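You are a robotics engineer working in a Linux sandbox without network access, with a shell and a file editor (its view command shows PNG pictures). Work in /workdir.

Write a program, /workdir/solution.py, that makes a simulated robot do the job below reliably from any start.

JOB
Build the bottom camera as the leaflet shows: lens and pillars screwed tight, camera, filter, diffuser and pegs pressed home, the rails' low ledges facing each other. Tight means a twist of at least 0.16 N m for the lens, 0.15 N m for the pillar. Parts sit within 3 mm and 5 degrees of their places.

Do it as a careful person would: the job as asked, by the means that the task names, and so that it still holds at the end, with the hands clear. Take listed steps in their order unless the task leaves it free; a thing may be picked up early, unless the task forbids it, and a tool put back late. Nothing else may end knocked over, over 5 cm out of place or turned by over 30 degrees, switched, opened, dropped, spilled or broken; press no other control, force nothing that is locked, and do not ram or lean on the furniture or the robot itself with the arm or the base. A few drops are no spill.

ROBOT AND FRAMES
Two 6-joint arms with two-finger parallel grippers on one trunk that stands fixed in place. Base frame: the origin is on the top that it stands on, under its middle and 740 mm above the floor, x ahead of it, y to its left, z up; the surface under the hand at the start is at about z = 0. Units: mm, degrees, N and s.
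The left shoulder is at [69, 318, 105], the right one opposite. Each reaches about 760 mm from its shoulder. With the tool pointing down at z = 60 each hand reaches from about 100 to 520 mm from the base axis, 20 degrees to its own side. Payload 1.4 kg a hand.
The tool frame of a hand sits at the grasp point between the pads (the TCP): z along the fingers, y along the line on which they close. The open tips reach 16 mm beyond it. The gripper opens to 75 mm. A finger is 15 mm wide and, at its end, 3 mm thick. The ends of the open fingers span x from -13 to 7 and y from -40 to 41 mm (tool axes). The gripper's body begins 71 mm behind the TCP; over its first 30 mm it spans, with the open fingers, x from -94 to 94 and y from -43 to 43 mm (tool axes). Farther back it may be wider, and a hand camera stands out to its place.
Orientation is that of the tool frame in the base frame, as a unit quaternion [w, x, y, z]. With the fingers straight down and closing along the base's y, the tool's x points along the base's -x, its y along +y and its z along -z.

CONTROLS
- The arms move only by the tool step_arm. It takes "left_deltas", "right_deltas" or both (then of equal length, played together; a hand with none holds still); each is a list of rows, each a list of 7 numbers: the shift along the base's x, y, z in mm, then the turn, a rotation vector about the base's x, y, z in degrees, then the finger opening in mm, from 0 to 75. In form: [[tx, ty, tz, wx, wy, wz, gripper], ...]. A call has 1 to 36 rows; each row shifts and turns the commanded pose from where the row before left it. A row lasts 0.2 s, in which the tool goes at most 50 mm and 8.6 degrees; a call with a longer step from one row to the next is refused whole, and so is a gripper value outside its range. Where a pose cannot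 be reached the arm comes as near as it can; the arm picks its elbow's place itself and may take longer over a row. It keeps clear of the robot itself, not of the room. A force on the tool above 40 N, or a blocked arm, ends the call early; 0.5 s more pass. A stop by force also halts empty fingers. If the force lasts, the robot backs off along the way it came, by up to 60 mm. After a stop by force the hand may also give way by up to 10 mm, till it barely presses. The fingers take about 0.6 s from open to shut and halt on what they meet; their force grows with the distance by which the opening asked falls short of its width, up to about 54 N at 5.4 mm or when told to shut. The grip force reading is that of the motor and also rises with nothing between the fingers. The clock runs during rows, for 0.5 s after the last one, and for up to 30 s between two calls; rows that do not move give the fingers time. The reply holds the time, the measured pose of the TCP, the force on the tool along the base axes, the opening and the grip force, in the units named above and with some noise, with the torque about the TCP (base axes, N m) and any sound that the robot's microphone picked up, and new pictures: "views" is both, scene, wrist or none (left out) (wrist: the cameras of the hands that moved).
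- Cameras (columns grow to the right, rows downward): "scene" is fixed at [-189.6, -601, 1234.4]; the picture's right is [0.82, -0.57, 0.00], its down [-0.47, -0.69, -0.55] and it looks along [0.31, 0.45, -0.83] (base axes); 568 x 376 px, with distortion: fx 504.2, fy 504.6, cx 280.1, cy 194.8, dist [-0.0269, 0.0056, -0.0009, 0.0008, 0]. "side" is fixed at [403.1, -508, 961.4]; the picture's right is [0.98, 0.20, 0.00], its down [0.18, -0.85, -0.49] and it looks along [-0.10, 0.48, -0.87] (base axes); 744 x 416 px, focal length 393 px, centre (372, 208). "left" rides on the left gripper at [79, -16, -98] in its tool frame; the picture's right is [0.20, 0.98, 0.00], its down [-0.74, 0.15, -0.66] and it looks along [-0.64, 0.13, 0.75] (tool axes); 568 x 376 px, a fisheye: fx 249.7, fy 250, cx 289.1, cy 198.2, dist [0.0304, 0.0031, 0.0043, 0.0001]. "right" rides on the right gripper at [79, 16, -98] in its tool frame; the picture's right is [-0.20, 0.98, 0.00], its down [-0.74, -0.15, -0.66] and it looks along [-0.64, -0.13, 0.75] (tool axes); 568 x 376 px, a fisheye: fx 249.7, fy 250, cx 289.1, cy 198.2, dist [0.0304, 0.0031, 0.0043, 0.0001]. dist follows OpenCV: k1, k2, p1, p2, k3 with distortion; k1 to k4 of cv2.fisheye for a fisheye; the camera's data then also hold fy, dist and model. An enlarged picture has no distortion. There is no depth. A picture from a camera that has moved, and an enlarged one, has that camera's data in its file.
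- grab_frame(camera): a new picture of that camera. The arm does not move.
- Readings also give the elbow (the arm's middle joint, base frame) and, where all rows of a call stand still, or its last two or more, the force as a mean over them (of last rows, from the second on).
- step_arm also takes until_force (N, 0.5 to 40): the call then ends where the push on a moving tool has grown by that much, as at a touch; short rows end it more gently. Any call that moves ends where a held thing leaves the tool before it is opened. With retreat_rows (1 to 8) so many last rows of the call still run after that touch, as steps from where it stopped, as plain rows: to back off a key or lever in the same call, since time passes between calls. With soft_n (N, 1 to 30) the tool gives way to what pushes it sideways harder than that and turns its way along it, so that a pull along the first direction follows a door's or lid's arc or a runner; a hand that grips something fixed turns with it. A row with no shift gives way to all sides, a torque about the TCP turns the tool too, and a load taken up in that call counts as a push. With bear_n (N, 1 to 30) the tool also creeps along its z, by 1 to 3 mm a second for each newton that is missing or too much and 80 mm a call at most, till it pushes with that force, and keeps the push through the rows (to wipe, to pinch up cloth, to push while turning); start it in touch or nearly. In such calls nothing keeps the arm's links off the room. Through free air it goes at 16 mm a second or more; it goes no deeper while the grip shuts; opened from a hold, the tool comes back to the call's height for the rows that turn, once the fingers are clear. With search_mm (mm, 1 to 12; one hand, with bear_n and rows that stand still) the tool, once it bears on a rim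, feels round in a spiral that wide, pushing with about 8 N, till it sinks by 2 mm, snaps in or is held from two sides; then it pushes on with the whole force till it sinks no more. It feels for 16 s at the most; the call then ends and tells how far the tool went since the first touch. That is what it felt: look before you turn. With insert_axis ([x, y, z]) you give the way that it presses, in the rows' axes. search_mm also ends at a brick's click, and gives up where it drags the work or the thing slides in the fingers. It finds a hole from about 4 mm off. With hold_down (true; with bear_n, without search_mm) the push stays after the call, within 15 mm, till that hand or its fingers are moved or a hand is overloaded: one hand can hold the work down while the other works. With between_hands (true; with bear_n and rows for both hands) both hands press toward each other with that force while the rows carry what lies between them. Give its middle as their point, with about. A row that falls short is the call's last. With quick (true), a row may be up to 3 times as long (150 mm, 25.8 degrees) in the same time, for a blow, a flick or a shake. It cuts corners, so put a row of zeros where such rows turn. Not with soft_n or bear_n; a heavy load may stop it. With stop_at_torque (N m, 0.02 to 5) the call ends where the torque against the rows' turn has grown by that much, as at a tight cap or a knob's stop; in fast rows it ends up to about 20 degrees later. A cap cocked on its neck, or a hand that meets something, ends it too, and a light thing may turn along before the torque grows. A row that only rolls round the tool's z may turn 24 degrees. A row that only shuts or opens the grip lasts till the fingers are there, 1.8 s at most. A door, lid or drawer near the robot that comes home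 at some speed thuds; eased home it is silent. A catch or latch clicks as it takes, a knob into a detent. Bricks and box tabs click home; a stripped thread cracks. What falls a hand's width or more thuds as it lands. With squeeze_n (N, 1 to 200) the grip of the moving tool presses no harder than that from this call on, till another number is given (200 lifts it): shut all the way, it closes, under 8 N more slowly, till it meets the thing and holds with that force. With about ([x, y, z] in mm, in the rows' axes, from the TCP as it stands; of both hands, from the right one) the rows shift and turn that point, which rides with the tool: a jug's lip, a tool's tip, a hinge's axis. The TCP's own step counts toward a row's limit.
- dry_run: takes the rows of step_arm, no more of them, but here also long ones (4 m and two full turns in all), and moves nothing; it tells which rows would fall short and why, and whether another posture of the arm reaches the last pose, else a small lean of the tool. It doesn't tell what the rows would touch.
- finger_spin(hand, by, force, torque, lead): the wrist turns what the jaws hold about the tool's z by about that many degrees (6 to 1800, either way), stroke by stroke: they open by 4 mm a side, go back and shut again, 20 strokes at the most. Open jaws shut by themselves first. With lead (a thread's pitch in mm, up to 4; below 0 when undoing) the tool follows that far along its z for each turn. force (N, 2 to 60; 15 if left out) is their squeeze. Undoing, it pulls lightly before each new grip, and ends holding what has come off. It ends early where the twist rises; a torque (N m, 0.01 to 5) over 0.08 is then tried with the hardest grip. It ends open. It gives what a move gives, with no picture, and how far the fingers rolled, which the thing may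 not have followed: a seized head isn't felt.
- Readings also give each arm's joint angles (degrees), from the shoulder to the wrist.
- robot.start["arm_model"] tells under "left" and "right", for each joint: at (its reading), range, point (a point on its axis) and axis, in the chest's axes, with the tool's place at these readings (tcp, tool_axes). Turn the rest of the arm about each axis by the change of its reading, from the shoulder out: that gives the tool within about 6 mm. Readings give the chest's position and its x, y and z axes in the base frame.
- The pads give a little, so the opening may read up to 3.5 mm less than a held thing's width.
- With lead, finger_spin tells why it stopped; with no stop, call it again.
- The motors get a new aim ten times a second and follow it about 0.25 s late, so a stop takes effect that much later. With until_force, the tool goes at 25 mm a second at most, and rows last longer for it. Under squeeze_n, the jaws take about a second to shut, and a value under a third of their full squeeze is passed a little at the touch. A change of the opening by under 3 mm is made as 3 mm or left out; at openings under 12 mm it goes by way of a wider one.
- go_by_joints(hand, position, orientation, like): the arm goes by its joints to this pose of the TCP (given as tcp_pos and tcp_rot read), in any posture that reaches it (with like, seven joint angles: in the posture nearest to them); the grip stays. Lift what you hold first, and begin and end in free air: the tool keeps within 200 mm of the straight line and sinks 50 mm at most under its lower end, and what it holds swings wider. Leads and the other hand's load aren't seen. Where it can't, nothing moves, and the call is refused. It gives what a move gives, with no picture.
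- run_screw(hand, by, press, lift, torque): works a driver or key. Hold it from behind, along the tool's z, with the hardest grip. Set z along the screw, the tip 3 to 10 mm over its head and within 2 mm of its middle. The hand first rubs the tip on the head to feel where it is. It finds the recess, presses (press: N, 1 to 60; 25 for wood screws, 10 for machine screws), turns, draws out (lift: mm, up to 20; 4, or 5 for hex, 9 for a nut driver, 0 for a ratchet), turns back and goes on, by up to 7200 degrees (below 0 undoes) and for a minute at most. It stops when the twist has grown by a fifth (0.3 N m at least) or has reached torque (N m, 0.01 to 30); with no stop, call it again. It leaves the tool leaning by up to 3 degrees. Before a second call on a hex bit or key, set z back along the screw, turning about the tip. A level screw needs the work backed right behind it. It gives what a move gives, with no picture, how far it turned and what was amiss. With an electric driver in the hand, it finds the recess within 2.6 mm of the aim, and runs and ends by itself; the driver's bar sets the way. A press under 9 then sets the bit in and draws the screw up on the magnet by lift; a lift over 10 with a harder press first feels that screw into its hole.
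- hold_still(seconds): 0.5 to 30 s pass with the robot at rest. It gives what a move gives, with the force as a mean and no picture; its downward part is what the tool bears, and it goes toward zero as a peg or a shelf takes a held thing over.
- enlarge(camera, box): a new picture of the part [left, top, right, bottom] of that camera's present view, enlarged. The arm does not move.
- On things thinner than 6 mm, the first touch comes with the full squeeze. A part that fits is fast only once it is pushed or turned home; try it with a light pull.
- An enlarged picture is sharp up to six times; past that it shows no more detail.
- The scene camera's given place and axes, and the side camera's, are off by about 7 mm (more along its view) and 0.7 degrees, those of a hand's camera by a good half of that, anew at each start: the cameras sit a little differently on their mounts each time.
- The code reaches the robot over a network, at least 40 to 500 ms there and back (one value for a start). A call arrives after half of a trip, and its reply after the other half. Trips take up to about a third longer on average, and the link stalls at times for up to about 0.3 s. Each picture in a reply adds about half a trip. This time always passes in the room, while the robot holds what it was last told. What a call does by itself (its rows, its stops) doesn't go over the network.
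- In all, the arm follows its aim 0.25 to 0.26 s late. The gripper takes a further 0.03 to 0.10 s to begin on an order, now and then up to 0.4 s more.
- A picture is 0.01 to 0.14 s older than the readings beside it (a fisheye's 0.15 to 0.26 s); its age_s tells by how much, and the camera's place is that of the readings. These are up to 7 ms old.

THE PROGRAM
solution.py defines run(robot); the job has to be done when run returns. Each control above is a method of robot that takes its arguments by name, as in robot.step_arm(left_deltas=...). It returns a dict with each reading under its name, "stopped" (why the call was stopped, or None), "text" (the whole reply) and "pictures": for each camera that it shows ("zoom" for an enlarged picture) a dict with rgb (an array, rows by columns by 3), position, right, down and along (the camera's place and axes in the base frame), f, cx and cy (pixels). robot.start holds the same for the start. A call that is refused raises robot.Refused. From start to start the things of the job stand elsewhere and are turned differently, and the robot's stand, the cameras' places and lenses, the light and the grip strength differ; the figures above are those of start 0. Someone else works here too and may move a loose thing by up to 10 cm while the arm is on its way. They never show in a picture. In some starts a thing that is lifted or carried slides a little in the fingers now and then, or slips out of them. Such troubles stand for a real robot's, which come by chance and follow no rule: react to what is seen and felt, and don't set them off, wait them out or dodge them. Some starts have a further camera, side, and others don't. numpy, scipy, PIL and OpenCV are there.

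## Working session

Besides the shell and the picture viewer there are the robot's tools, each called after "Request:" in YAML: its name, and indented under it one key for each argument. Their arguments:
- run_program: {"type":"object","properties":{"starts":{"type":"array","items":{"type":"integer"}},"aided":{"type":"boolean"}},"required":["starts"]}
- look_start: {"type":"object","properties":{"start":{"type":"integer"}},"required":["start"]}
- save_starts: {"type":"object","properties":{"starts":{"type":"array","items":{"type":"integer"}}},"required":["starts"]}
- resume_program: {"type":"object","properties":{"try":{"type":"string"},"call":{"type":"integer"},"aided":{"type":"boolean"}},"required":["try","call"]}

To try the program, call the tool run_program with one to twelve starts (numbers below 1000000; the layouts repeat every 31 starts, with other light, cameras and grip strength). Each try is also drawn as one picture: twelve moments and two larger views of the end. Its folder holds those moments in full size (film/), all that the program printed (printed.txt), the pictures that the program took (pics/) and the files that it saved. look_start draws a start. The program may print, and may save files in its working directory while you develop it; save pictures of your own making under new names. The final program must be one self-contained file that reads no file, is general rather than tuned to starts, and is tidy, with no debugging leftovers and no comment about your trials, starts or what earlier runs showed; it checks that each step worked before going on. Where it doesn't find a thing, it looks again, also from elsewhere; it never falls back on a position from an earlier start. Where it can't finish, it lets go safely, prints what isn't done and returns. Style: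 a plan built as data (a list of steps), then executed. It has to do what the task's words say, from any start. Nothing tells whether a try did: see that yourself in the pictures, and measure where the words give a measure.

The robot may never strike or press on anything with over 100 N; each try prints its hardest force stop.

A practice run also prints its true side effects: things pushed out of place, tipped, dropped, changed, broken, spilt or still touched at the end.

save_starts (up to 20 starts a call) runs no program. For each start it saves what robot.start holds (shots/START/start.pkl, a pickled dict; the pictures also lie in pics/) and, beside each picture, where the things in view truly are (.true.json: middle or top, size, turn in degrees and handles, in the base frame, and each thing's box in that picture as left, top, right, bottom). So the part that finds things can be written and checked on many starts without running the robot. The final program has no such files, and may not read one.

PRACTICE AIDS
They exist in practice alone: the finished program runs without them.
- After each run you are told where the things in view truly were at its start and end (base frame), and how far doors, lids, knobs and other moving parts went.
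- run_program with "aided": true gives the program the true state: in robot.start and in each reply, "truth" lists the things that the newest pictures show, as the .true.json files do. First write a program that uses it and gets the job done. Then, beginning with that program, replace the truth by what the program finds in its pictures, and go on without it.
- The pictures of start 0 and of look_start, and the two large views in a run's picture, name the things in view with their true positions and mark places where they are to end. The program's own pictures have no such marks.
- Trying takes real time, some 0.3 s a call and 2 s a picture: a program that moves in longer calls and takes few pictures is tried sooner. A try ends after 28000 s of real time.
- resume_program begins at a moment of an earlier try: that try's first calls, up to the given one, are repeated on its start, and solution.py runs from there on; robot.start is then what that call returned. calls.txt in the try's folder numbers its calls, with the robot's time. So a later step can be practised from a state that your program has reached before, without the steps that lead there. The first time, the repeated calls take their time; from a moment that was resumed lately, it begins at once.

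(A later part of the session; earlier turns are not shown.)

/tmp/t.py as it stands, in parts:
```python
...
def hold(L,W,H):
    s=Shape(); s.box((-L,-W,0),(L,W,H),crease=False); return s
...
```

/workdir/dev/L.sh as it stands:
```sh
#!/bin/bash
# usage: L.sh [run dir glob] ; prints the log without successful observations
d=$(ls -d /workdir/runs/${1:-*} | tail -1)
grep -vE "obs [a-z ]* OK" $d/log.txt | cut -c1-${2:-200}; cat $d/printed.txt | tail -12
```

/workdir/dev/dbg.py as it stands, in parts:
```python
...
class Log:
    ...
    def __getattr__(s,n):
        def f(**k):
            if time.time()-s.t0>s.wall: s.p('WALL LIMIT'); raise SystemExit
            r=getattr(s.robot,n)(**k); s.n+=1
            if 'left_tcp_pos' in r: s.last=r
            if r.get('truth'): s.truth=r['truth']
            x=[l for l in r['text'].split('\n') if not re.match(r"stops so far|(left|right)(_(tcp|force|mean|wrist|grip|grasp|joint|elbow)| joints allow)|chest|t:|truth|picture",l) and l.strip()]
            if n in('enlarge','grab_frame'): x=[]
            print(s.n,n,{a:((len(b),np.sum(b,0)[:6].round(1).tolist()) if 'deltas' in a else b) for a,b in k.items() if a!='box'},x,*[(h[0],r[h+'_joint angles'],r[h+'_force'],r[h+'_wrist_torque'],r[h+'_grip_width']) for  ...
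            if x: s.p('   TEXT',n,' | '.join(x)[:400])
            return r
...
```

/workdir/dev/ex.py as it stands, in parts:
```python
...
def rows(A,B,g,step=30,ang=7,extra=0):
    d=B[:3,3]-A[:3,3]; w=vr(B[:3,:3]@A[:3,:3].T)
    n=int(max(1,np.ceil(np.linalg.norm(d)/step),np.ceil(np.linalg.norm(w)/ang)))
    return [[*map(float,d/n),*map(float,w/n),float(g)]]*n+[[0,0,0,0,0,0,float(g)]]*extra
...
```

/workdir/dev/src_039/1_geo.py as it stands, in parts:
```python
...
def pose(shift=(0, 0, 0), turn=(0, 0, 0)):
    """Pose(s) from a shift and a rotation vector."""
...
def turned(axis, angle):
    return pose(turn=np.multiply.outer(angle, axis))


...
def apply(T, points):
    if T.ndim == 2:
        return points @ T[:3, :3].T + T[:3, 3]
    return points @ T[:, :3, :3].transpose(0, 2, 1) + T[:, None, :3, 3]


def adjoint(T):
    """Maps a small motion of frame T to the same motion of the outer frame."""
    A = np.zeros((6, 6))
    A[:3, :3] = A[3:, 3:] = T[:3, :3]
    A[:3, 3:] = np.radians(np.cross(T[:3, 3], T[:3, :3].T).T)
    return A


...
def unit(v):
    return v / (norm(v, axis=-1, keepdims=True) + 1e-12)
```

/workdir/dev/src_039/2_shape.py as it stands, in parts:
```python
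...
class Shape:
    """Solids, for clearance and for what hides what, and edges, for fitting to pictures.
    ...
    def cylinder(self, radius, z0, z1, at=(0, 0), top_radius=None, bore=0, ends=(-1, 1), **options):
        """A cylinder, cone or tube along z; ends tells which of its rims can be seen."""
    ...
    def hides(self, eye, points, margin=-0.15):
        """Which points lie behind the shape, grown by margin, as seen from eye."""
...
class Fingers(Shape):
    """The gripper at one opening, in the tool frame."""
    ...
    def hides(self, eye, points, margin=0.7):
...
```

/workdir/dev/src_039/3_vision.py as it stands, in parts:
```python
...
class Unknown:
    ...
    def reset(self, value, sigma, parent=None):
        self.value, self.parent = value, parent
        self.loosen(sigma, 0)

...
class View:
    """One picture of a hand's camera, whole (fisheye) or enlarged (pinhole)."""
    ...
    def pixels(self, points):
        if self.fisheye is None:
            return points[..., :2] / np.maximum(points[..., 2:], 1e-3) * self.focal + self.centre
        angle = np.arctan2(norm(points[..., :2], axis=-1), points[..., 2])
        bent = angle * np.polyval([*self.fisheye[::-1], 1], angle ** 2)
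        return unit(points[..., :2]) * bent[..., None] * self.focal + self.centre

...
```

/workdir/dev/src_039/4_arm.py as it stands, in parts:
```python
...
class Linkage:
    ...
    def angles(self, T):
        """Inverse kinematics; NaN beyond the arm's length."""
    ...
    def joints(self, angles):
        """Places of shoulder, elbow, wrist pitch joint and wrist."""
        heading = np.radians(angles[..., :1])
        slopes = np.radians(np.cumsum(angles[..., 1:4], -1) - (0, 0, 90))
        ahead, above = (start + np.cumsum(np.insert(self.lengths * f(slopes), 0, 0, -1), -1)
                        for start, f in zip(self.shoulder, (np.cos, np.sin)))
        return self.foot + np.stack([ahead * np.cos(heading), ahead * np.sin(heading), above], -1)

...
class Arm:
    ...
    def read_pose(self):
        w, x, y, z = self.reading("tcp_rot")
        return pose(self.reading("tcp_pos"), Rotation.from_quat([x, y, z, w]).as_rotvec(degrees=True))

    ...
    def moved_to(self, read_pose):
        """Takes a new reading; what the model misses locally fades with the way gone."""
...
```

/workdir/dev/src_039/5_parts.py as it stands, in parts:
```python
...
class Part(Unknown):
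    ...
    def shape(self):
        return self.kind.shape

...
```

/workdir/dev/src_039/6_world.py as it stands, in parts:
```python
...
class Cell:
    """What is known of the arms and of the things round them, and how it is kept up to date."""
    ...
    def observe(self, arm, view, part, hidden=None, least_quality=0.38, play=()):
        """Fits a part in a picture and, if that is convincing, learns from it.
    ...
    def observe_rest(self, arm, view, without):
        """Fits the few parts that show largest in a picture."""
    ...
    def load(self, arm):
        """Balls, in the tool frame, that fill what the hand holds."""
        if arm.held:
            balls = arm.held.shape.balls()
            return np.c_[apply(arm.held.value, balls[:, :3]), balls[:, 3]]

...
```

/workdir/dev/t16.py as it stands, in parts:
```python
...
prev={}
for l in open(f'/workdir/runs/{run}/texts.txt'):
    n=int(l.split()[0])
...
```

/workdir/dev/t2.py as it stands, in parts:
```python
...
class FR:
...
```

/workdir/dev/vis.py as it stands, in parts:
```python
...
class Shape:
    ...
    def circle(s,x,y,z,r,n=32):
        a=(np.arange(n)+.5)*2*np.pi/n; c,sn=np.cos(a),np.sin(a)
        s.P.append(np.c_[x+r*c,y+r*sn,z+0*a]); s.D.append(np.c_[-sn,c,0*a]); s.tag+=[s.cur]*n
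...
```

View /workdir/start0/pics/000_side.png

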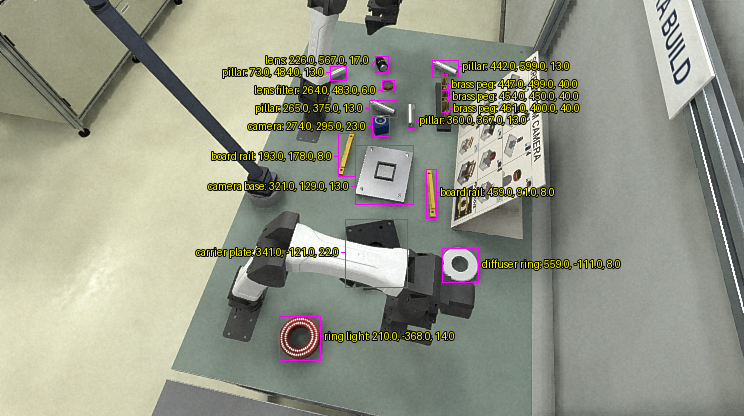

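```bash
cd /workdir/dev; python - <<'E'
from t2 import *
st=pickle.load(open('/workdir/shots/0/start.pkl','rb'))
ims=[]
for cam in ('side','scene'):
    v=View(st['pictures'][cam]); im=cv2.resize(v.rgb[:,:,::-1],None,fx=5,fy=5,interpolation=cv2.INTER_CUBIC); im=np.ascontiguousarray((255*(im/255)**.6).astype(np.uint8))
    R=FR(); R.start=st; cell=Cell(R); a=cell.arms[1]; J=a.linkage.joints(a.angles); u=unit(J[2]-J[3]); side=turned(EZ,a.angles[0])[:3,1]; f=np.cross(side,u)
    print(J,f)
    def px(P): return ((v.pixels(apply(inv(v.read_pose),np.atleast_2d(P)))+.5)*5).astype(int)
    for P in J[2:]: cv2.circle(im,tuple(px(P)[0]),4,(0,0,255),-1)
    for d in (40,60,80,100):
        ring=J[3]+f*d+30*np.array([np.cos(t)*u+np.sin(t)*side for t in np.linspace(0,6.3,30)])
        cv2.polylines(im,[px(ring)],True,(0,255,255),1)
    c=px(J[3])[0]; ims.append(im[max(c[1]-330,0):c[1]+330,max(c[0]-330,0):c[0]+330])
h=min(i.shape[0] for i in ims)
cv2.imwrite('../pics/m.png',np.hstack([i[:h] for i in ims]))
E
```

```text
[[  80.2  -299.86  104.8 ]
 [ 195.   -299.06  342.59]
 [ 446.51 -297.3   361.46]
 [ 445.04 -297.31  287.5 ]] [ 1.    0.01 -0.02]
[[  80.2  -299.86  104.8 ]
 [ 195.   -299.06  342.59]
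 [ 446.51 -297.3   361.46]
 [ 445.04 -297.31  287.5 ]] [ 1.    0.01 -0.02]
```

View /workdir/pics/m.png

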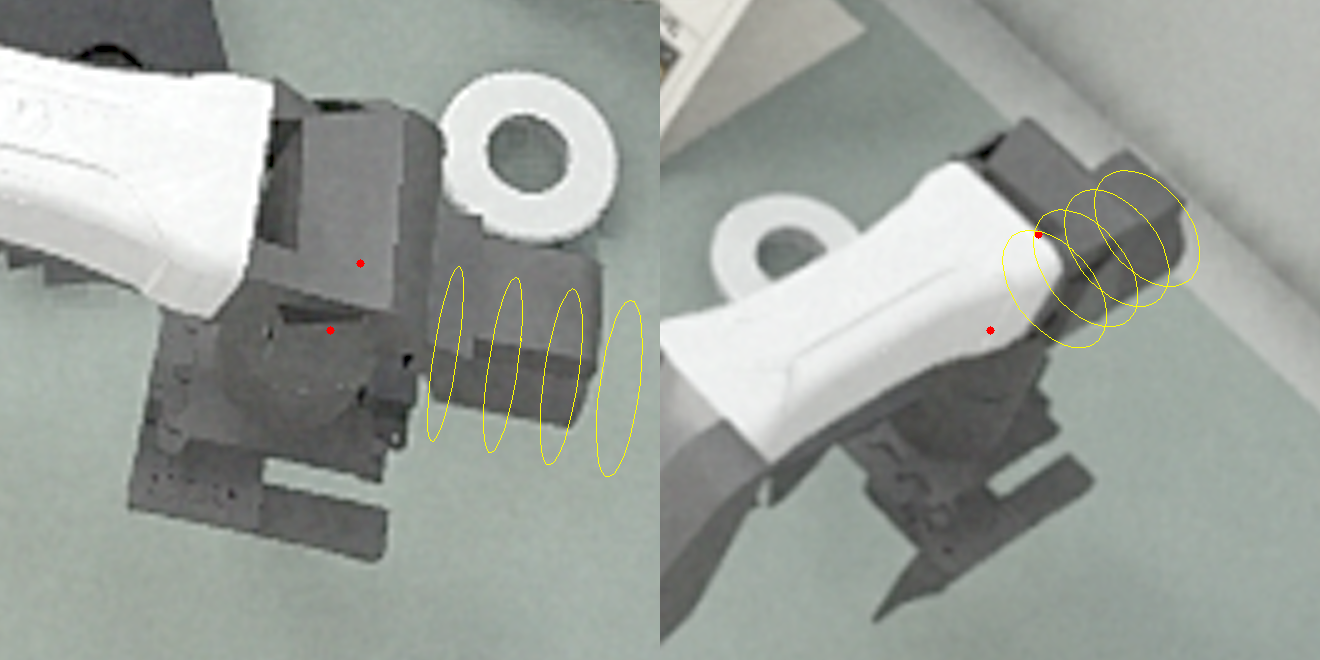

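```bash
cd /workdir; dev/L.sh 039_start14 170 | sed -n '/\[34[0-9] /,/\[380 /p' | grep -v miss | head -50; dev/L.sh 039_start4 170 | sed -n '/\[104[0-9] /,/\[1070 /p' | head -50
```

```text
[353 1081]    REL hover [ 0.68 -0.28 13.1   0.03 -0.1   0.41] filter [372, -58, 113] yaw -113 tilt 3 z [106, 120]
[356 1088]      obs rail BAD q0.27 v0.5 s4 [-0.1  -0.76  0.86 -0.09 -0.13 -0.06] 0.08s
[356 1088]    REL down [-0.37 -0.47  1.    0.52  2.45 -0.19] filter [371, -58, 103] yaw -114 tilt 1 z [96, 109]
[357 1093]    PUSH 10 [-2.  -0.2 11.8] [364.68 -71.5  111.05] []
[358 1095]    PUSH 16 [-3.4 -0.3 15.9] [363.74 -72.36 109.74] []
[359 1098]    TEXT step_arm heard: snap
[359 1098]    PUSH 22 [ 0.8  2.2 19.2] [361.03 -73.74 106.05] ['snap']
[360 1101]    TEXT step_arm heard: pop
[368 1119]    PUSH 10 [1.3 2.1 7.5] [363.56 -71.99 121.42] []
[369 1122]    PUSH 16 [-0.1 -0.8 13.8] [361.42 -71.59 119.56] []
[370 1124]    PUSH 22 [ 0.3  1.8 19.1] [360.71 -74.14 116.88] []
[371 1126]    PUSH 27 [-0.3  1.  19. ] [360.11 -74.51 114.29] []
[372 1128]    PUSH 31 [ 2.3  2.4 23.3] [359.61 -74.54 112.24] []
[373 1130]    PUSH 34 [ 1.   2.2 26.3] [359.61 -74.46 111.55] []
[375 1138] TROUBLE the filter doesn't snap home
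[386 1156]      obs camera BAD q0.59 v0.5 s2 [-0.19 -0.08 -0.11  0.13  0.03 -0.03] 0.08s
[396 1180]    PUSH 10 [-1.6 -1.8  5.9] [366.86 -68.97 111.28] []
[397 1182]    PUSH 16 [-3.3 -3.5 10.8] [366.98 -68.86 110.12] []
[398 1184]    PUSH 22 [-0.2 -1.7 16.2] [366.97 -68.57 109.92] []
[399 1186]    PUSH 27 [ 1.6 -0.7 20.5] [366.87 -68.38 109.03] []
[400 1188]    PUSH 31 [ 0.3 -1.7 23.9] [365.81 -68.89 107.08] []
[401 1189]    PUSH 34 [ 0.6 -0.1 25.6] [366.5  -71.49 106.55] []
[414 1217]    PUSH 10 [ 3.3  1.6 10.1] [367.43 -68.41 121.72] []
[415 1218]    PUSH 16 [-2.4 -3.8  6. ] [366.39 -68.4  121.03] []
[416 1221]    PUSH 22 [-1.9 -3.  15.5] [366.72 -67.69 119.48] []
[417 1223]    PUSH 27 [-1.  -2.  18.2] [368.02 -69.6  119.21] []
[418 1224]    PUSH 31 [ 2.6  0.  24.4] [365.62 -68.79 117.36] []
[419 1226]    PUSH 34 [ 1.   1.5 25.6] [366.81 -70.69 117.01] []
[421 1232] TROUBLE the filter doesn't snap home
[442 1273]    PUSH 10 [1.9 3.9 8.9] [364.3  -69.75 110.74] []
[443 1274]    PUSH 16 [-1.   0.9  9.4] [363.99 -70.37 109.87] []
[444 1277]    PUSH 22 [-0.1  0.6 14.8] [362.39 -70.7  108.85] []
[445 1279]    PUSH 27 [-0.9  0.2 19.6] [362.07 -71.04 107.8 ] []
[446 1281]    PUSH 31 [-1.   0.7 22.9] [360.75 -71.91 104.01] []
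[447 1282]    PUSH 34 [-1.3  1.4 24.2] [360.85 -71.87 101.37] []
[454 1296]      obs lens BAD q0.41 v0.4 s1 [-0.2   0.31  0.08  0.01 -0.03 -0.03] 0.08s
[456 1303]    PUSH 10 [-2.5 -1.8  5.2] [364.03 -68.84 121.83] []
[457 1305]    PUSH 16 [0.2 0.7 9.9] [364.02 -68.95 121.54] []
[458 1307]    PUSH 22 [ 0.9  1.3 16.2] [363.5  -70.08 120.49] []
[459 1309]    PUSH 27 [ 0.5  0.4 20.4] [362.2  -70.32 119.13] []
[460 1311]    PUSH 31 [-0.2  0.1 23. ] [361.09 -71.26 116.99] []
[461 1312]    PUSH 34 [ 0.6  1.  25.3] [361.08 -71.35 113.58] []
[463 1319] TROUBLE the filter doesn't snap home
[478 1344]      obs camera BAD q0.53 v0.3 s1 [-0.14 -0.02 -0.08  0.21 -0.01 -0.15] 0.07s
[484 1360]    PUSH 10 [2.1 0.5 9.5] [370.61 -72.84 111.39] []
[485 1362]    PUSH 16 [-3.5 -1.8  9.5] [369.29 -73.35 110.41] []
[486 1364]    PUSH 22 [-1.6  0.2 15.9] [370.93 -75.15 109.55] []
[487 1366]    PUSH 27 [-2.3  0.9 20.4] [370.91 -75.84 108.51] []
[488 1368]    PUSH 31 [-1.6  0.2 23.2] [369.66 -76.44 105.  ] []
[489 1370]    PUSH 34 [-0.4  1.6 25.6] [369.51 -77.05 102.09] []
[1041 2492]       miss [ 0.44 -2.36 -2.   -0.53 -0.1  -0.13] sag [ 0.16  0.51  0.59 -0.23  0.05 -0.05]
[1041 2492]       miss [-0.32 -5.65 28.71 -0.53 -0.1  -0.13] sag [ 0.16  0.51  0.59 -0.23  0.05 -0.05]
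[1043 2495]       miss [ 0.62 -0.61 -0.67 -0.18  0.16  0.01] sag [ 0.24  0.66  0.41 -0.13 -0.06  0.01]
[1048 2505]      obs diffuser BAD q0.51 v1.0 s8 [ 0.62 -0.    0.29  0.27  0.04  0.03] 0.08s
[1048 2505]      obs ring light BAD q0.20 v0.3 s3 [ 0.3  -0.44 -0.45  0.07  0.09  0.02] 0.07s
[1049 2505]       miss [-0.96 -3.55  8.87 -0.16  0.53 -0.24] sag [0. 0. 0. 0. 0. 0.]
[1051 2508]       miss [-1.06 -1.75 -3.71 -0.36  0.55  0.18] sag [-0.09  0.33  0.19 -0.02  0.12  0.2 ]
[1053 2511]       miss [ 0.22 -0.21 -0.83  0.22  0.02 -0.3 ] sag [-0.04  0.4   0.16 -0.07  0.02  0.11]
[1053 2511]    REL hover [ 0.22 -0.21 13.17  0.21 -0.06 -0.3 ] peg [402, -230, 139] yaw -78 tilt 0 z [105, 172]
[1056 2516]    REL down [-0.99 -0.03  6.5  -0.18  0.37 -0.07] peg [401, -230, 133] yaw -78 tilt 0 z [99, 166]
[1057 2519]    PUSH 10 [ 1.4  0.5 13.8] [ 401.96 -238.71  145.79] []
[1058 2520]    PUSH 16 [ 0.2 -0.5 16.3] [ 401.96 -238.61  145.38] []
[1059 2522]    PUSH 22 [-1.6 -0.9 19.4] [ 401.93 -238.19  144.57] []
[1060 2523]    PUSH 27 [ 1.5 -0.9 24.1] [ 400.19 -238.35  142.81] []
[1061 2524]    PUSH 31 [-0.4  0.4 22.8] [ 401.4  -240.11  143.66] []
[1062 2526]    PUSH 34 [-0.4  0.5 25.2] [ 400.15 -238.32  141.49] []
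[1064 2530]    TEXT step_arm heard: thud
[1067 2533]      obs peg BAD q0.27 v0.8 s12 [ 1.66  4.64  5.94 -0.18 -1.86 -0.01] 1.39s
[1068 2533]      obs peg BAD q0.26 v0.9 s10 [ 2.04  3.54  5.11 -1.23 -2.09  0.  ] 1.40s
[1068 2533] TROUBLE the peg is not where it was
[1076 2546]      obs peg BAD q0.32 v0.8 s16 [ 0.92 -2.62  6.26  3.77  2.81 -0.07] 1.70s
[1076 2546]      obs diffuser BAD q0.46 v0.4 s6 [ 2.52  0.63 -0.16 -0.07 -0.19  0.05] 0.71s
[1079 2554]      obs peg BAD q0.16 v1.0 s17 [0.04 3.34 6.4  3.68 6.45 0.05] 1.12s
[1082 2559]      obs peg BAD q0.23 v1.0 s4 [-0.98  2.48  4.82  0.31  1.71  0.08] 1.87s
[1082 2559]      obs pillar BAD q0.37 v0.2 s1 [-0.1  -0.1   0.37 -0.08  0.32  0.01] 0.07s
[1085 2571]    CONFIRM peg [ 414.21 -170.98   12.63] 0.74 [0.79 0.68] 8.0
[1087 2578]      obs pillar BAD q0.44 v0.4 s1 [ 0.39 -1.01  0.71 -0.26 -0.17  0.03] 0.73s
[1087 2578]    CONFIRM peg [ 414.21 -170.98   12.63] 0.74 [0.84 0.72] 16.2
[1087 2578] TROUBLE no way to bring the peg to its place
[1095 2608] TROUBLE no way to bring the peg to its place
[1102 2639]      obs pillar BAD q0.32 v0.4 s2 [ 0.32  0.51 -0.57 -0.13  0.14 -0.02] 0.05s
[1103 2639] TROUBLE no way to bring the peg to its place
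[1111 2664] TROUBLE no way to bring the peg to its place
[1119 2694] TROUBLE no way to bring the peg to its place
[1119 2694] FINISHED cpu 791
pillar: the arm was stopped: stopped in row 9 (left hand): the held thing left the tool; the commanded pose is now the measured one
peg: the arm was stopped: stopped in row 7 (right hand): the held thing left the tool; the commanded pose is now the measured one
peg: the peg is not where it was
peg: no way to bring the peg to its place
peg: no way to bring the peg to its place
peg: no way to bring the peg to its place
peg: no way to bring the peg to its place
peg: no way to bring the peg to its place
```

```bash
cd /workdir/dev; cat t17.py; echo; cat t18.py; grep -h "REL END" ../runs/039_start{0,10,12,15,37,4}/log.txt | grep -E "peg|rail" | cut -c1-150
```

```text
from dbg import *
import ast,glob
st=pickle.load(open('/workdir/shots/3/start.pkl','rb'))
cell,n=pickle.load(open(f'/workdir/runs/039_start10/c0.pkl','rb'))
def ang(arm,j):
    m=st['arm_model'][arm.side]; T=from_axes(np.add(m['tcp'],st['chest position']),*m['tool_axes'])
    for i in range(6,-1,-1):
        if any(m['axis'][i]):
            p=np.add(m['point'][i],st['chest position']); T=pose(p)@turned(unit(np.array(m['axis'][i])),j[i]-m['at'][i])@pose(-p)@T
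    return T
for f in glob.glob('/workdir/runs/03*/texts.txt'):
  for l in open(f):
    if "robot's body" in l and "('" in l[-140:]:
        t=ast.literal_eval(l[l.rindex("('"):]); arm=cell.arms[t[0]=='r']; T=ang(arm,t[1]); a=arm.linkage.angles(T)
        H=apply(T,Linkage.HAND); J=arm.linkage.joints(a)
        print(f[14:27],l.split()[0],T[:3,3].round(),'z',T[:3,2].round(2),'own',arm.linkage.own_gap(a[None]).round(),'nearest hand pt',H[norm(H[:,:2],axis=1).argmin()].round(),'joints',J[1:].round().tolist())

from t5 import *
og=L.own_gap(Q); c,r_=a.limbs(Q); lg=mast.gaps(c,r_,floor=-999)
k=(Y==1)&(og>8)
print(len(Y),Y.sum(),k.sum(), 'across',(Q[:,0]<-60).sum(),(Y[Q[:,0]<-60]).sum())
for i in np.flatnonzero(k)[np.argsort(-np.minimum(mg,lg)[k])][:40]: print(Q[i].round(),'og',og[i].round(),'hand-mast',mg[i].round(),'limb-mast',lg[i].round(),T[i,:3,3].round(),J[i,1:].round().tolist())
print(np.sort(np.minimum(mg,lg)[(Y==0)])[:40].round())
[1047 2575]    REL END [ 0.36  0.37 -0.53  0.35 -0.46 60.  ] peg [347, 65, 125] yaw -120 tilt 2 z [91, 159]
[1083 2642]    REL END [ 0.6  -0.04 -1.06 -0.39 -1.02 15.  ] peg [347, 65, 125] yaw -120 tilt 2 z [91, 159]
[1114 2705]    REL END [-0.62 -0.37  0.8  -0.28 -0.78 30.  ] peg [292, 194, 125] yaw -136 tilt 1 z [91, 159]
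[1146 2763]    REL END [-0.07  0.54 -1.    0.28 -0.82 60.  ] peg [347, 194, 125] yaw -107 tilt 3 z [91, 159]
[948 2662]    REL END [  0.3    0.33  -0.72  -0.16  -0.16 120.  ] peg [353, -328, 125] yaw -102 tilt 2 z [91, 159]
[985 2751]    REL END [ 0.09  0.21 -0.12  0.13 -0.56 75.  ] peg [297, -331, 125] yaw -161 tilt 2 z [91, 159]
[1020 2822]    REL END [  0.05  -0.15   0.24  -0.49   0.08 105.  ] peg [297, -331, 125] yaw -161 tilt 2 z [91, 159]
[1052 2890]    REL END [ -0.03   0.45  -0.54   0.95  -0.52 120.  ] peg [346, -201, 125] yaw -102 tilt 2 z [91, 159]
[1082 2959]    REL END [ 0.25 -1.25  0.23  1.44 -0.15 -0.13] rail [349, -264, 157] yaw -87 tilt 2 z [149, 166]
[1108 3025]    REL END [ 0.3   1.87  0.95 -1.17  0.35  0.16] rail [293, -267, 157] yaw 93 tilt 1 z [149, 166]
[1061 2823]    REL END [  0.47  -0.44  -0.59  -0.35   0.09 -75.  ] peg [256, -29, 125] yaw -155 tilt 0 z [91, 158]
[1093 2893]    REL END [  0.21  -0.31  -0.79  -0.01   0.26 -75.  ] peg [250, -84, 125] yaw -139 tilt 1 z [91, 158]
[1136 2983]    REL END [  -0.31   -0.38   -0.81   -0.35    0.46 -120.  ] peg [123, -73, 125] yaw 176 tilt 0 z [91, 158]
[1174 3063]    REL END [   0.05    0.16    0.17    0.4     1.09 -105.  ] peg [123, -73, 125] yaw 175 tilt 0 z [91, 158]
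[1209 3146]    REL END [ 0.49 -0.06  0.82  0.45 -0.54 -0.22] rail [192, -23, 157] yaw -5 tilt 0 z [149, 165]
[1249 3239]    REL END [-1.13  0.91 -1.36  0.77 -0.12 -0.35] rail [187, -79, 157] yaw 174 tilt 0 z [149, 165]
[1044 2592]    REL END [ 0.32  0.43 -0.55  0.2  -0.12 60.  ] peg [375, 118, 125] yaw -120 tilt 1 z [91, 159]
[1082 2664]    REL END [ 0.44  0.42 -0.54  0.17 -0.23 15.  ] peg [376, 118, 125] yaw -120 tilt 1 z [91, 158]
[1118 2735]    REL END [-0.47 -0.38  0.67 -0.17  0.06 30.  ] peg [291, 229, 125] yaw -136 tilt 1 z [91, 159]
[1150 2792]    REL END [-0.29 -0.14  0.39 -0.78  1.18 60.  ] peg [346, 242, 125] yaw -106 tilt 1 z [91, 158]
[1213 2911]    REL END [ 0.01  0.89  0.04  0.47  0.23 -0.06] rail [361, 180, 157] yaw -76 tilt 0 z [149, 165]
[1262 3013]    REL END [ 0.06 -0.12  0.57 -0.26 -0.26  0.18] rail [307, 167, 157] yaw 104 tilt 0 z [149, 166]
[1106 2751]    REL END [  0.16   0.06  -0.44   0.06   0.11 120.  ] peg [375, -351, 125] yaw -135 tilt 1 z [91, 159]
[1137 2818]    REL END [  0.65  -0.75   0.6   -1.16   0.2  120.  ] peg [322, -335, 125] yaw -151 tilt 0 z [91, 158]
[1173 2887]    REL END [ -0.04   0.42  -0.68   0.02   0.79 165.  ] peg [322, -335, 125] yaw -151 tilt 0 z [91, 158]
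[1207 2950]    REL END [  0.15   0.03  -0.39  -0.75   0.58 120.  ] peg [411, -228, 125] yaw -152 tilt 0 z [91, 158]
[1242 3017]    REL END [ 0.44  0.02  0.01  0.33 -0.28 -0.01] rail [393, -290, 157] yaw -106 tilt 0 z [149, 165]
[1292 3135]    REL END [ 1.79  0.29  0.13  0.13 -0.28  0.13] rail [340, -272, 157] yaw 75 tilt 0 z [149, 166]
[917 2262]    REL END [-0.15  0.31 -0.28 -0.35 -0.66 75.  ] peg [381, -355, 125] yaw -161 tilt 1 z [91, 158]
[949 2313]    REL END [ 0.08  0.14 -0.22 -0.08 -0.26 75.  ] peg [381, -355, 125] yaw -161 tilt 1 z [91, 158]
[983 2371]    REL END [ -0.13   0.28  -0.16  -0.02  -0.75 120.  ] peg [347, -219, 125] yaw -100 tilt 1 z [91, 158]
```

```bash
cd /workdir; grep -v "obs [a-oq-z]\|obs pi\|obs pl\|obs peg h" runs/039_start0/log.txt | sed -n '/STEP 10/,/STEP 11/p' | cut -c1-150; ls runs/039_start0/pics | tail -4; ls runs/039_start0/pics | wc -l; cat mont.py
```

```text
[1012 2503] STEP 10 peg cpu 641 MB 114
[1012 2503] ROUTE peg [('left', 3, array([353.,  63.,  91.,   1.,  -0., -91.]))] 2.2
[1016 2518]      obs peg OK  q0.97 v0.9 s2 [ 0.01  0.22 -1.08 -0.23  1.31  0.01] 0.36s
[1016 2518]       miss [-1.24 -5.92  9.3  -0.55 -0.78 -0.52] sag [0. 0. 0. 0. 0. 0.]
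[1018 2521]      obs peg OK  q0.97 v0.9 s1 [-0.03  0.3  -0.47 -0.2   0.32  0.  ] 0.80s
[1018 2521]       miss [ 1.81 -0.71 -7.36 -0.15  0.62 -0.16] sag [ 0.09  1.18 -0.42 -0.11 -0.07 -0.01]
[1020 2524]      obs peg OK  q0.97 v0.8 s1 [ 0.4   0.42 -0.34 -0.08  0.11  0.02] 0.79s
[1020 2524]       miss [-1.36 -0.82 -0.63  0.15 -0.2   0.04] sag [ 0.14  0.97 -0.02 -0.36 -0.16  0.05]
[1020 2524]       miss [-7.58 -1.59 29.34  0.15 -0.2   0.04] sag [ 0.14  0.97 -0.02 -0.36 -0.16  0.05]
[1022 2529]      obs peg OK  q0.97 v0.9 s2 [-0.47 -0.08  0.65 -0.11  0.27 -0.  ] 0.78s
[1022 2529]       miss [ 0.67  0.12 -1.62 -0.02  0.13 -0.09] sag [ 0.14  1.16 -0.2  -0.23 -0.16  0.01]
[1025 2533]      obs peg OK  q0.84 v0.6 s1 [-0.68  0.26  0.08 -0.17  0.62 -0.02] 0.44s
[1028 2542]      obs peg OK  q0.85 v0.6 s0 [-0.16 -0.    0.06 -0.04  0.15  0.02] 0.07s
[1028 2542]       miss [0.63 0.68 6.56 0.45 0.73 0.08] sag [0. 0. 0. 0. 0. 0.]
[1030 2546]      obs peg OK  q0.78 v0.6 s0 [-0.06 -0.05  0.09 -0.13 -0.08  0.01] 0.07s
[1030 2546]       miss [-0.27 -0.43 -6.18  0.13  0.83 -0.33] sag [-0.02  0.65  0.13 -0.18  0.49 -0.13]
[1032 2549]      obs peg OK  q0.86 v0.6 s0 [-0.06 -0.07  0.02 -0.1  -0.06  0.  ] 0.06s
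[1032 2549]       miss [ 3.19  1.55 -1.98  0.41 -0.4   0.28] sag [-0.04  0.76  0.18 -0.34  0.2  -0.1 ]
[1034 2552]      obs peg OK  q0.82 v0.6 s0 [ 0.06 -0.08  0.03 -0.09 -0.08 -0.  ] 0.07s
[1034 2552]       miss [ 2.18  1.2   0.03  0.18 -0.16  0.13] sag [-0.1   0.87  0.01 -0.26  0.11 -0.17]
[1036 2556]      obs peg OK  q0.90 v0.6 s0 [-0.04  0.02  0.09 -0.04 -0.04 -0.  ] 0.07s
[1036 2556]       miss [-0.06  0.32 -1.96 -0.05 -0.09 -0.06] sag [-0.06  0.76  0.36 -0.55  0.09 -0.17]
[1036 2556]    REL hover [-0.17  0.37 12.04  0.01 -0.1  -0.06] peg [346, 66, 138] yaw -120 tilt 2 z [104, 172]
[1039 2560]      obs peg OK  q0.94 v0.5 s1 [ 0.44 -0.32  0.05 -0.49 -0.64 -0.01] 0.84s
[1039 2560]    REL down [ 0.68  0.83  5.4  -0.13 -0.81  0.04] peg [346, 66, 131] yaw -120 tilt 3 z [97, 165]
[1040 2564]    PUSH 10 [-0.4  1.6  9.3] [351.42  63.9  140.33] []
[1041 2566]    PUSH 16 [-2.5  0.5  8.8] [351.26  64.45 140.31] []
[1042 2567]    TEXT step_arm heard: snap
[1042 2567]    PUSH 22 [ 0.6  0.4 14.2] [349.89  63.88 135.62] ['snap']
[1047 2575]      obs peg OK  q0.94 v0.9 s1 [-0.04 -1.08 -0.51 -0.38 -0.54 -0.01] 0.36s
[1047 2575]    REL END [ 0.36  0.37 -0.53  0.35 -0.46 60.  ] peg [347, 65, 125] yaw -120 tilt 2 z [91, 159]
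[1047 2575] CHECKPOINT c11
[1047 2575] STEP 11 peg cpu 655 MB 114
995_zoom.json
995_zoom.png
997_zoom.json
997_zoom.png
1254
import cv2,numpy as np,sys,glob
def mont(files,out,cols=3,w=568,h=376,label=True):
    ims=[]
    for f in files:
        im=cv2.imread(f) if isinstance(f,str) else f
        s=min(w/im.shape[1],h/im.shape[0])
        im=cv2.resize(im,None,fx=s,fy=s,interpolation=cv2.INTER_AREA if s<1 else cv2.INTER_CUBIC)
        c=np.zeros((h,w,3),np.uint8); c[:im.shape[0],:im.shape[1]]=im[:h,:w]
        if label and isinstance(f,str): cv2.putText(c,f.split('/')[-1][:-4],(4,14),0,0.5,(0,255,255),1)
        ims.append(c)
    while len(ims)%cols: ims.append(np.zeros((h,w,3),np.uint8))
    cv2.imwrite(out,np.vstack([np.hstack(ims[r:r+cols]) for r in range(0,len(ims),cols)]))
if __name__=='__main__':
    cols,w,h=map(int,sys.argv[1].split(','))
    mont(sys.argv[2:],'pics/m.png',cols,w,h)
```

```bash
cd /workdir; r=runs/039_start0; python mont.py 3,560,560 $r/ov/1016.jpg $r/ov/1022.jpg $r/ov/1036.jpg $r/pics/1016_zoom.png $r/pics/1022_zoom.png $r/pics/1036_zoom.png; cat $r/pics/1016_zoom.json; ls $r/pics | grep -E "^10(1|2|3)[0-9]_.*png" | tr '\n' ' '
```

```text
{"position": [179.9, -241.9, 103.3], "right": [0.8987, 0.4253, 0.1065], "down": [0.0593, -0.3585, 0.9317], "along": [0.4344, -0.831, -0.3474], "f": 384.1, "cx": 492.7, "cy": 409.3, "age_s": 0.196}1011_zoom.png 1013_zoom.png 1016_zoom.png 1018_zoom.png 1019_zoom.png 1022_zoom.png 1024_zoom.png 1026_zoom.png 1028_zoom.png 1030_zoom.png 1032_zoom.png 1034_zoom.png 1036_zoom.png 
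```

View /workdir/pics/m.png

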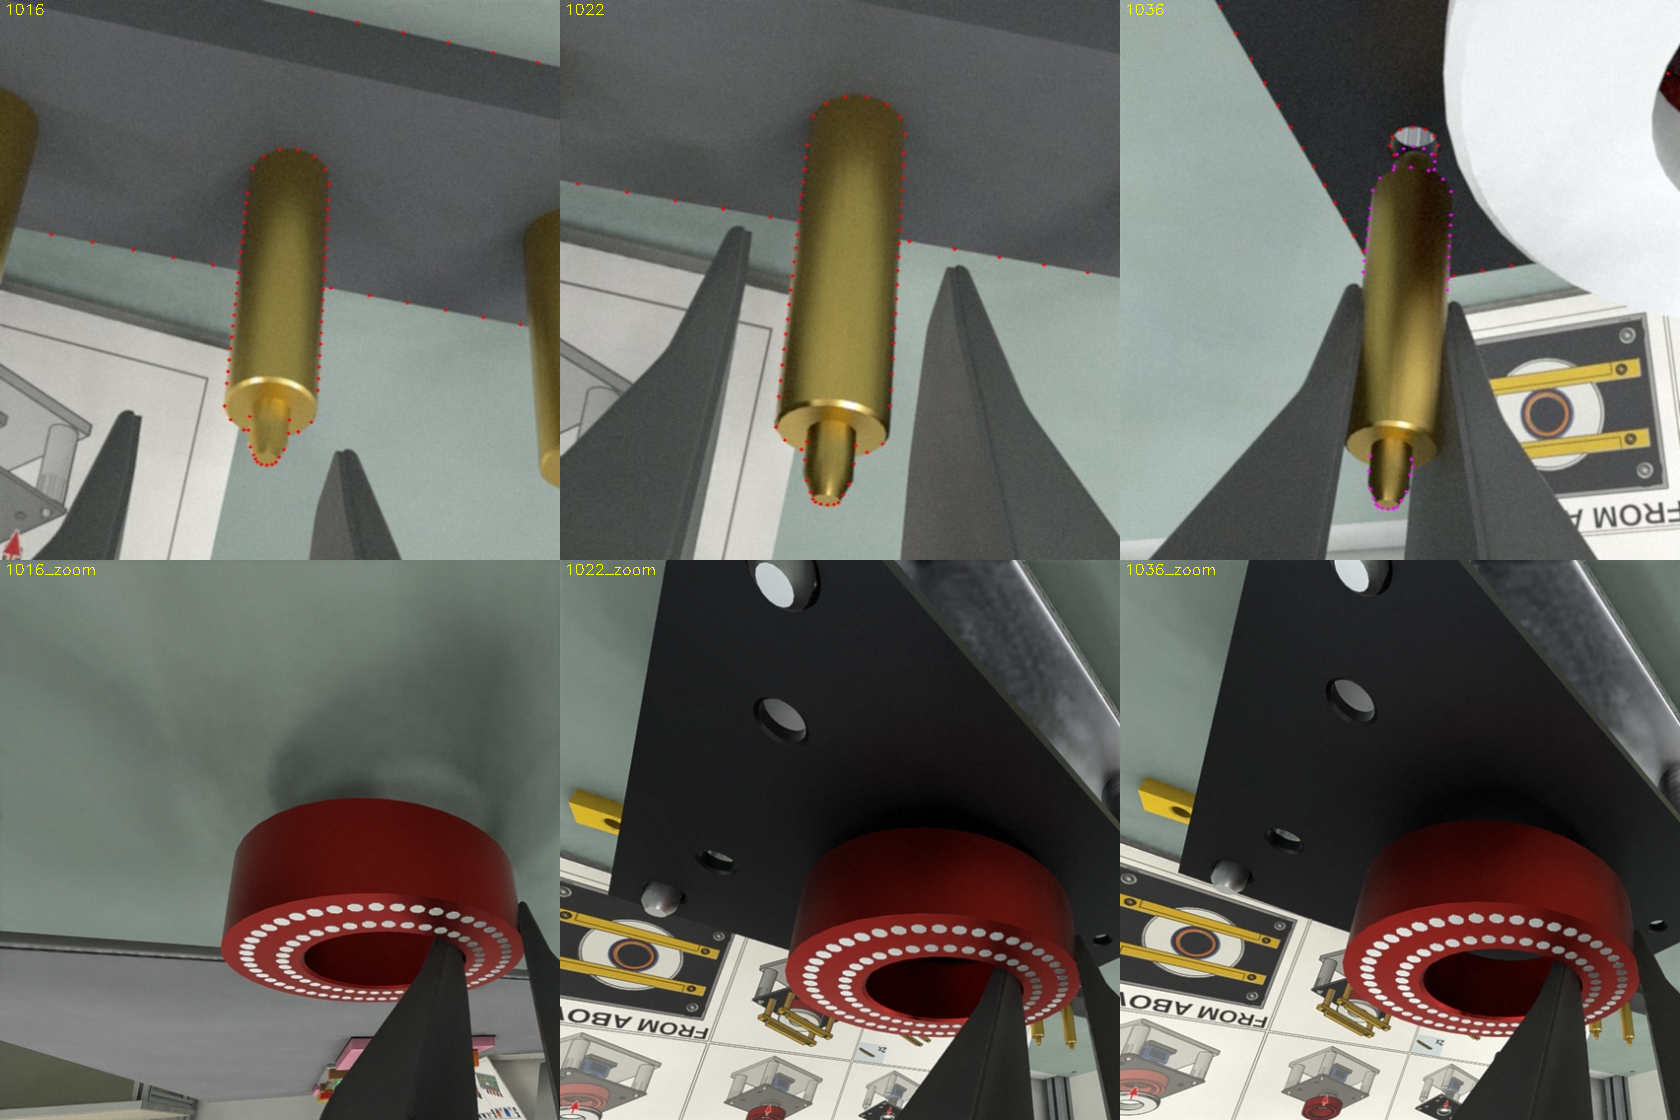

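```bash
cd /workdir/dev; cat > t22.py <<'E'
from t2 import *
import json,glob,ast
from PIL import Image
def pics(run):
    Z=sorted(glob.glob(f'/workdir/runs/{run}/pics/*_zoom.png'),key=lambda f:int(f.split('/')[-1].split('_')[0])); out=[]; k=0; w={'l':75,'r':75}
    for l in open(f'/workdir/runs/{run}/texts.txt'):
        n,name=l.split()[:2]
        if "('" in l[-140:]:
            t=ast.literal_eval(l[l.rindex("('"):]); w[t[0]]=t[-1]
        if name=='enlarge':
            s='l' if "'left'" in l else 'r'; out.append((int(n),s,w[s],Z[k])); k+=1
    assert k==len(Z),(k,len(Z))
    return out
def view(f):
    d=json.load(open(f[:-3]+'json')); d['rgb']=np.array(Image.open(f).convert('RGB')); return View(d)
if __name__=='__main__':
  cases=[]
  for s in (0,10,12,15,37,4):
    run=f'039_start{s}'; P=pics(run)
    for c in (10,11,12,13):
        R=FR()
        try: cell=load(R,f'{run}/c{c}.pkl'); nxt=load(FR(),f'{run}/c{c+1}.pkl')
        except Exception: continue
        p=cell.parts[nxt.mounted[-1]]; hold=p.parent
        if hold is None or hold.kind is not HOLDER: continue
        p.reset(pose(min(PEG_PLACES,key=lambda q:norm(q-p.value[:3,3]))),(.3,.3,1,.05,.05,0),hold); held=0
        for n,side,w,f in P:
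            if n<=R.n: continue
            a=cell.arms[side=='r']; v=view(f)
            if w<16 and not held: p.reset(inv(a.pose)@p.pose,(1,.5,1,.3,.05,0),a); a.held=p
            a.moved_to(v.read_pose@inv(a.read_camera)); a.reply={a.side+'_grip_width':w}
            if w<16: held+=1
            if held>3 or held and w>16: break
            if not held: cell.observe(a,v,hold)
            fit=cell.observe(a,v,p)
            cell.observe_rest(a,v,[p,hold])
            if fit: cases.append((s,c,n,held,f,inv(a.camera_place.pose)@p.pose,a.camera_place.value,w))
  pickle.dump(cases,open('pegs.pkl','wb')); print(len(cases))
E
time python t22.py
cat > t23.py <<'E'
from t22 import *
cases=pickle.load(open('pegs.pkl','rb')); V=[view(c[4]) for c in cases]
def shp(foot=8,body=50,pin=9,taper=3.4,r=7,rd=.6,ft=0,fr=3.6,tr=1.6,pr=3,crease=False):
    s=Shape(); 
    if ft: s.cylinder(fr-1.2,8-foot,8-foot+ft,top_radius=fr,ends=(-1,)); s.cylinder(fr,8-foot+ft,8,ends=())
    else: s.cylinder(fr,8-foot,8,ends=(-1,))
    s.cylinder(r,8,8+body,rounding=rd,crease=crease); s.cylinder(pr,8+body,8+body+pin-taper,ends=()); s.cylinder(pr,8+body+pin-taper,8+body+pin,top_radius=tr,ends=(1,),crease=False); return s
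def test(**k):
    S=shp(**k); rows=[]
    for (s,c,n,held,f,T,eye,w),v in zip(cases,V):
        root=adjoint(pose((0,0,35)))*(1.5,1.5,1.5,3,3,.01)
        hid=lambda P: Fingers(w).hides(eye[:3,3],apply(eye,P),.7)|((apply(inv(T),P)[:,2]<7.7)&(not held))
        F=v.fit(S,T,root@root.T,hid)
        z=(inv(T)@F.pose)[:3,2]; e=unit(inv(T)[:3,3]*(1,1,0)); rows.append((held>0,np.degrees(z@e),np.degrees(z@np.cross(EZ,e)),F.quality))
    r=np.array(rows)
    print(k,*['| %s weak %.2f±%.2f side %.2f±%.2f q %.3f'%(['holder','hand'][h],np.median(x[:,1]),x[:,1].std(),np.median(x[:,2]),x[:,2].std(),x[:,3].mean()) for h in (0,1) for x in [r[r[:,0]==h]]],flush=True)
if __name__=='__main__':
  for a in sys.argv[1:]: test(**eval('dict(%s)'%a))
E
time python t23.py "" "body=49.3" "foot=7" "foot=8.5,ft=3" "pin=8.3"
```

```text
181
{} | holder weak -0.95±0.33 side -0.01±0.09 q 0.988 | hand weak 0.26±0.98 side -0.01±0.17 q 0.836
{'body': 49.3} | holder weak -2.04±0.43 side -0.01±0.10 q 0.982 | hand weak -0.32±1.08 side -0.03±0.17 q 0.825
{'foot': 7} | holder weak -0.96±0.33 side -0.01±0.09 q 0.988 | hand weak -0.53±1.05 side -0.03±0.19 q 0.937
{'foot': 8.5, 'ft': 3} | holder weak -0.96±0.33 side -0.01±0.09 q 0.988 | hand weak -0.73±0.93 side -0.03±0.19 q 0.853
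{'pin': 8.3} | holder weak -2.02±0.47 side -0.01±0.10 q 0.919 | hand weak -0.52±1.16 side -0.03±0.16 q 0.815
real	1m38.587s
user	1m29.902s
sys	0m8.432s

real	1m40.692s
user	1m27.574s
sys	0m13.098s
```

```bash
cd /workdir/dev; (python t23.py "pin=9.6" "body=50.6" "pin=9.6,foot=7" "pin=9.6,foot=8,ft=2.5" "pin=9.6,foot=7.5,ft=2" "pin=9.6,foot=6.5" > o1.txt &  python t23.py "pin=9.6,foot=7,crease=True" "pin=9.6,foot=8,ft=3.4,fr=3.3" "pin=10,foot=7,tr=1.4" "pin=9.6,foot=7,r=6.9" "pin=9.6,foot=7,rd=.3" "pin=9.6,foot=7,fr=3.3" > o2.txt; wait); cat o1.txt o2.txt; python - <<'E'
from t22 import *
cases=pickle.load(open('pegs.pkl','rb')); ims=[]
for s,c,n,held,f,T,eye,w in [c for c in cases if c[3]==1][::3][:8]:
    v=view(f); u=v.pixels(apply(T,np.array([0,0,6.]))).astype(int); im=v.rgb[max(u[1]-60,0):u[1]+60,max(u[0]-60,0):u[0]+60,::-1]
    ims.append(cv2.resize((255*(im/255)**.6).astype(np.uint8),(400,400),interpolation=cv2.INTER_CUBIC))
cv2.imwrite('../pics/m.png',np.vstack([np.hstack(ims[:4]),np.hstack(ims[4:8])]))
E
```

```text
{'pin': 9.6} | holder weak 1.34±0.98 side 0.00±0.09 q 0.954 | hand weak 1.16±0.90 side -0.01±0.16 q 0.818
{'body': 50.6} | holder weak -0.33±0.29 side -0.01±0.09 q 0.989 | hand weak 0.94±0.94 side -0.02±0.17 q 0.836
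{'pin': 9.6, 'foot': 7} | holder weak 1.33±0.98 side -0.00±0.09 q 0.954 | hand weak 0.18±1.01 side -0.02±0.18 q 0.925
{'pin': 9.6, 'foot': 8, 'ft': 2.5} | holder weak 1.36±0.97 side -0.00±0.09 q 0.953 | hand weak -0.57±1.01 side -0.03±0.19 q 0.855
{'pin': 9.6, 'foot': 7.5, 'ft': 2} | holder weak 1.36±0.99 side -0.00±0.09 q 0.953 | hand weak -1.23±1.28 side -0.02±0.19 q 0.836
{'pin': 9.6, 'foot': 6.5} | holder weak 1.35±1.00 side -0.00±0.09 q 0.955 | hand weak -0.54±1.20 side -0.01±0.18 q 0.926
{'pin': 9.6, 'foot': 7, 'crease': True} | holder weak 0.38±0.94 side -0.00±0.09 q 0.923 | hand weak 0.11±0.76 side -0.02±0.18 q 0.907
{'pin': 9.6, 'foot': 8, 'ft': 3.4, 'fr': 3.3} | holder weak 1.30±0.99 side -0.00±0.09 q 0.953 | hand weak -0.62±1.03 side -0.01±0.19 q 0.831
{'pin': 10, 'foot': 7, 'tr': 1.4} | holder weak 1.89±0.95 side 0.00±0.09 q 0.948 | hand weak 0.49±0.97 side -0.02±0.18 q 0.926
{'pin': 9.6, 'foot': 7, 'r': 6.9} | holder weak 0.43±0.39 side 0.00±0.09 q 0.927 | hand weak 0.67±0.83 side -0.02±0.17 q 0.925
{'pin': 9.6, 'foot': 7, 'rd': 0.3} | holder weak 1.21±0.64 side -0.01±0.09 q 0.980 | hand weak 0.11±1.07 side -0.02±0.18 q 0.933
{'pin': 9.6, 'foot': 7, 'fr': 3.3} | holder weak 1.43±0.98 side -0.00±0.09 q 0.954 | hand weak -0.39±1.16 side -0.01±0.18 q 0.919
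```

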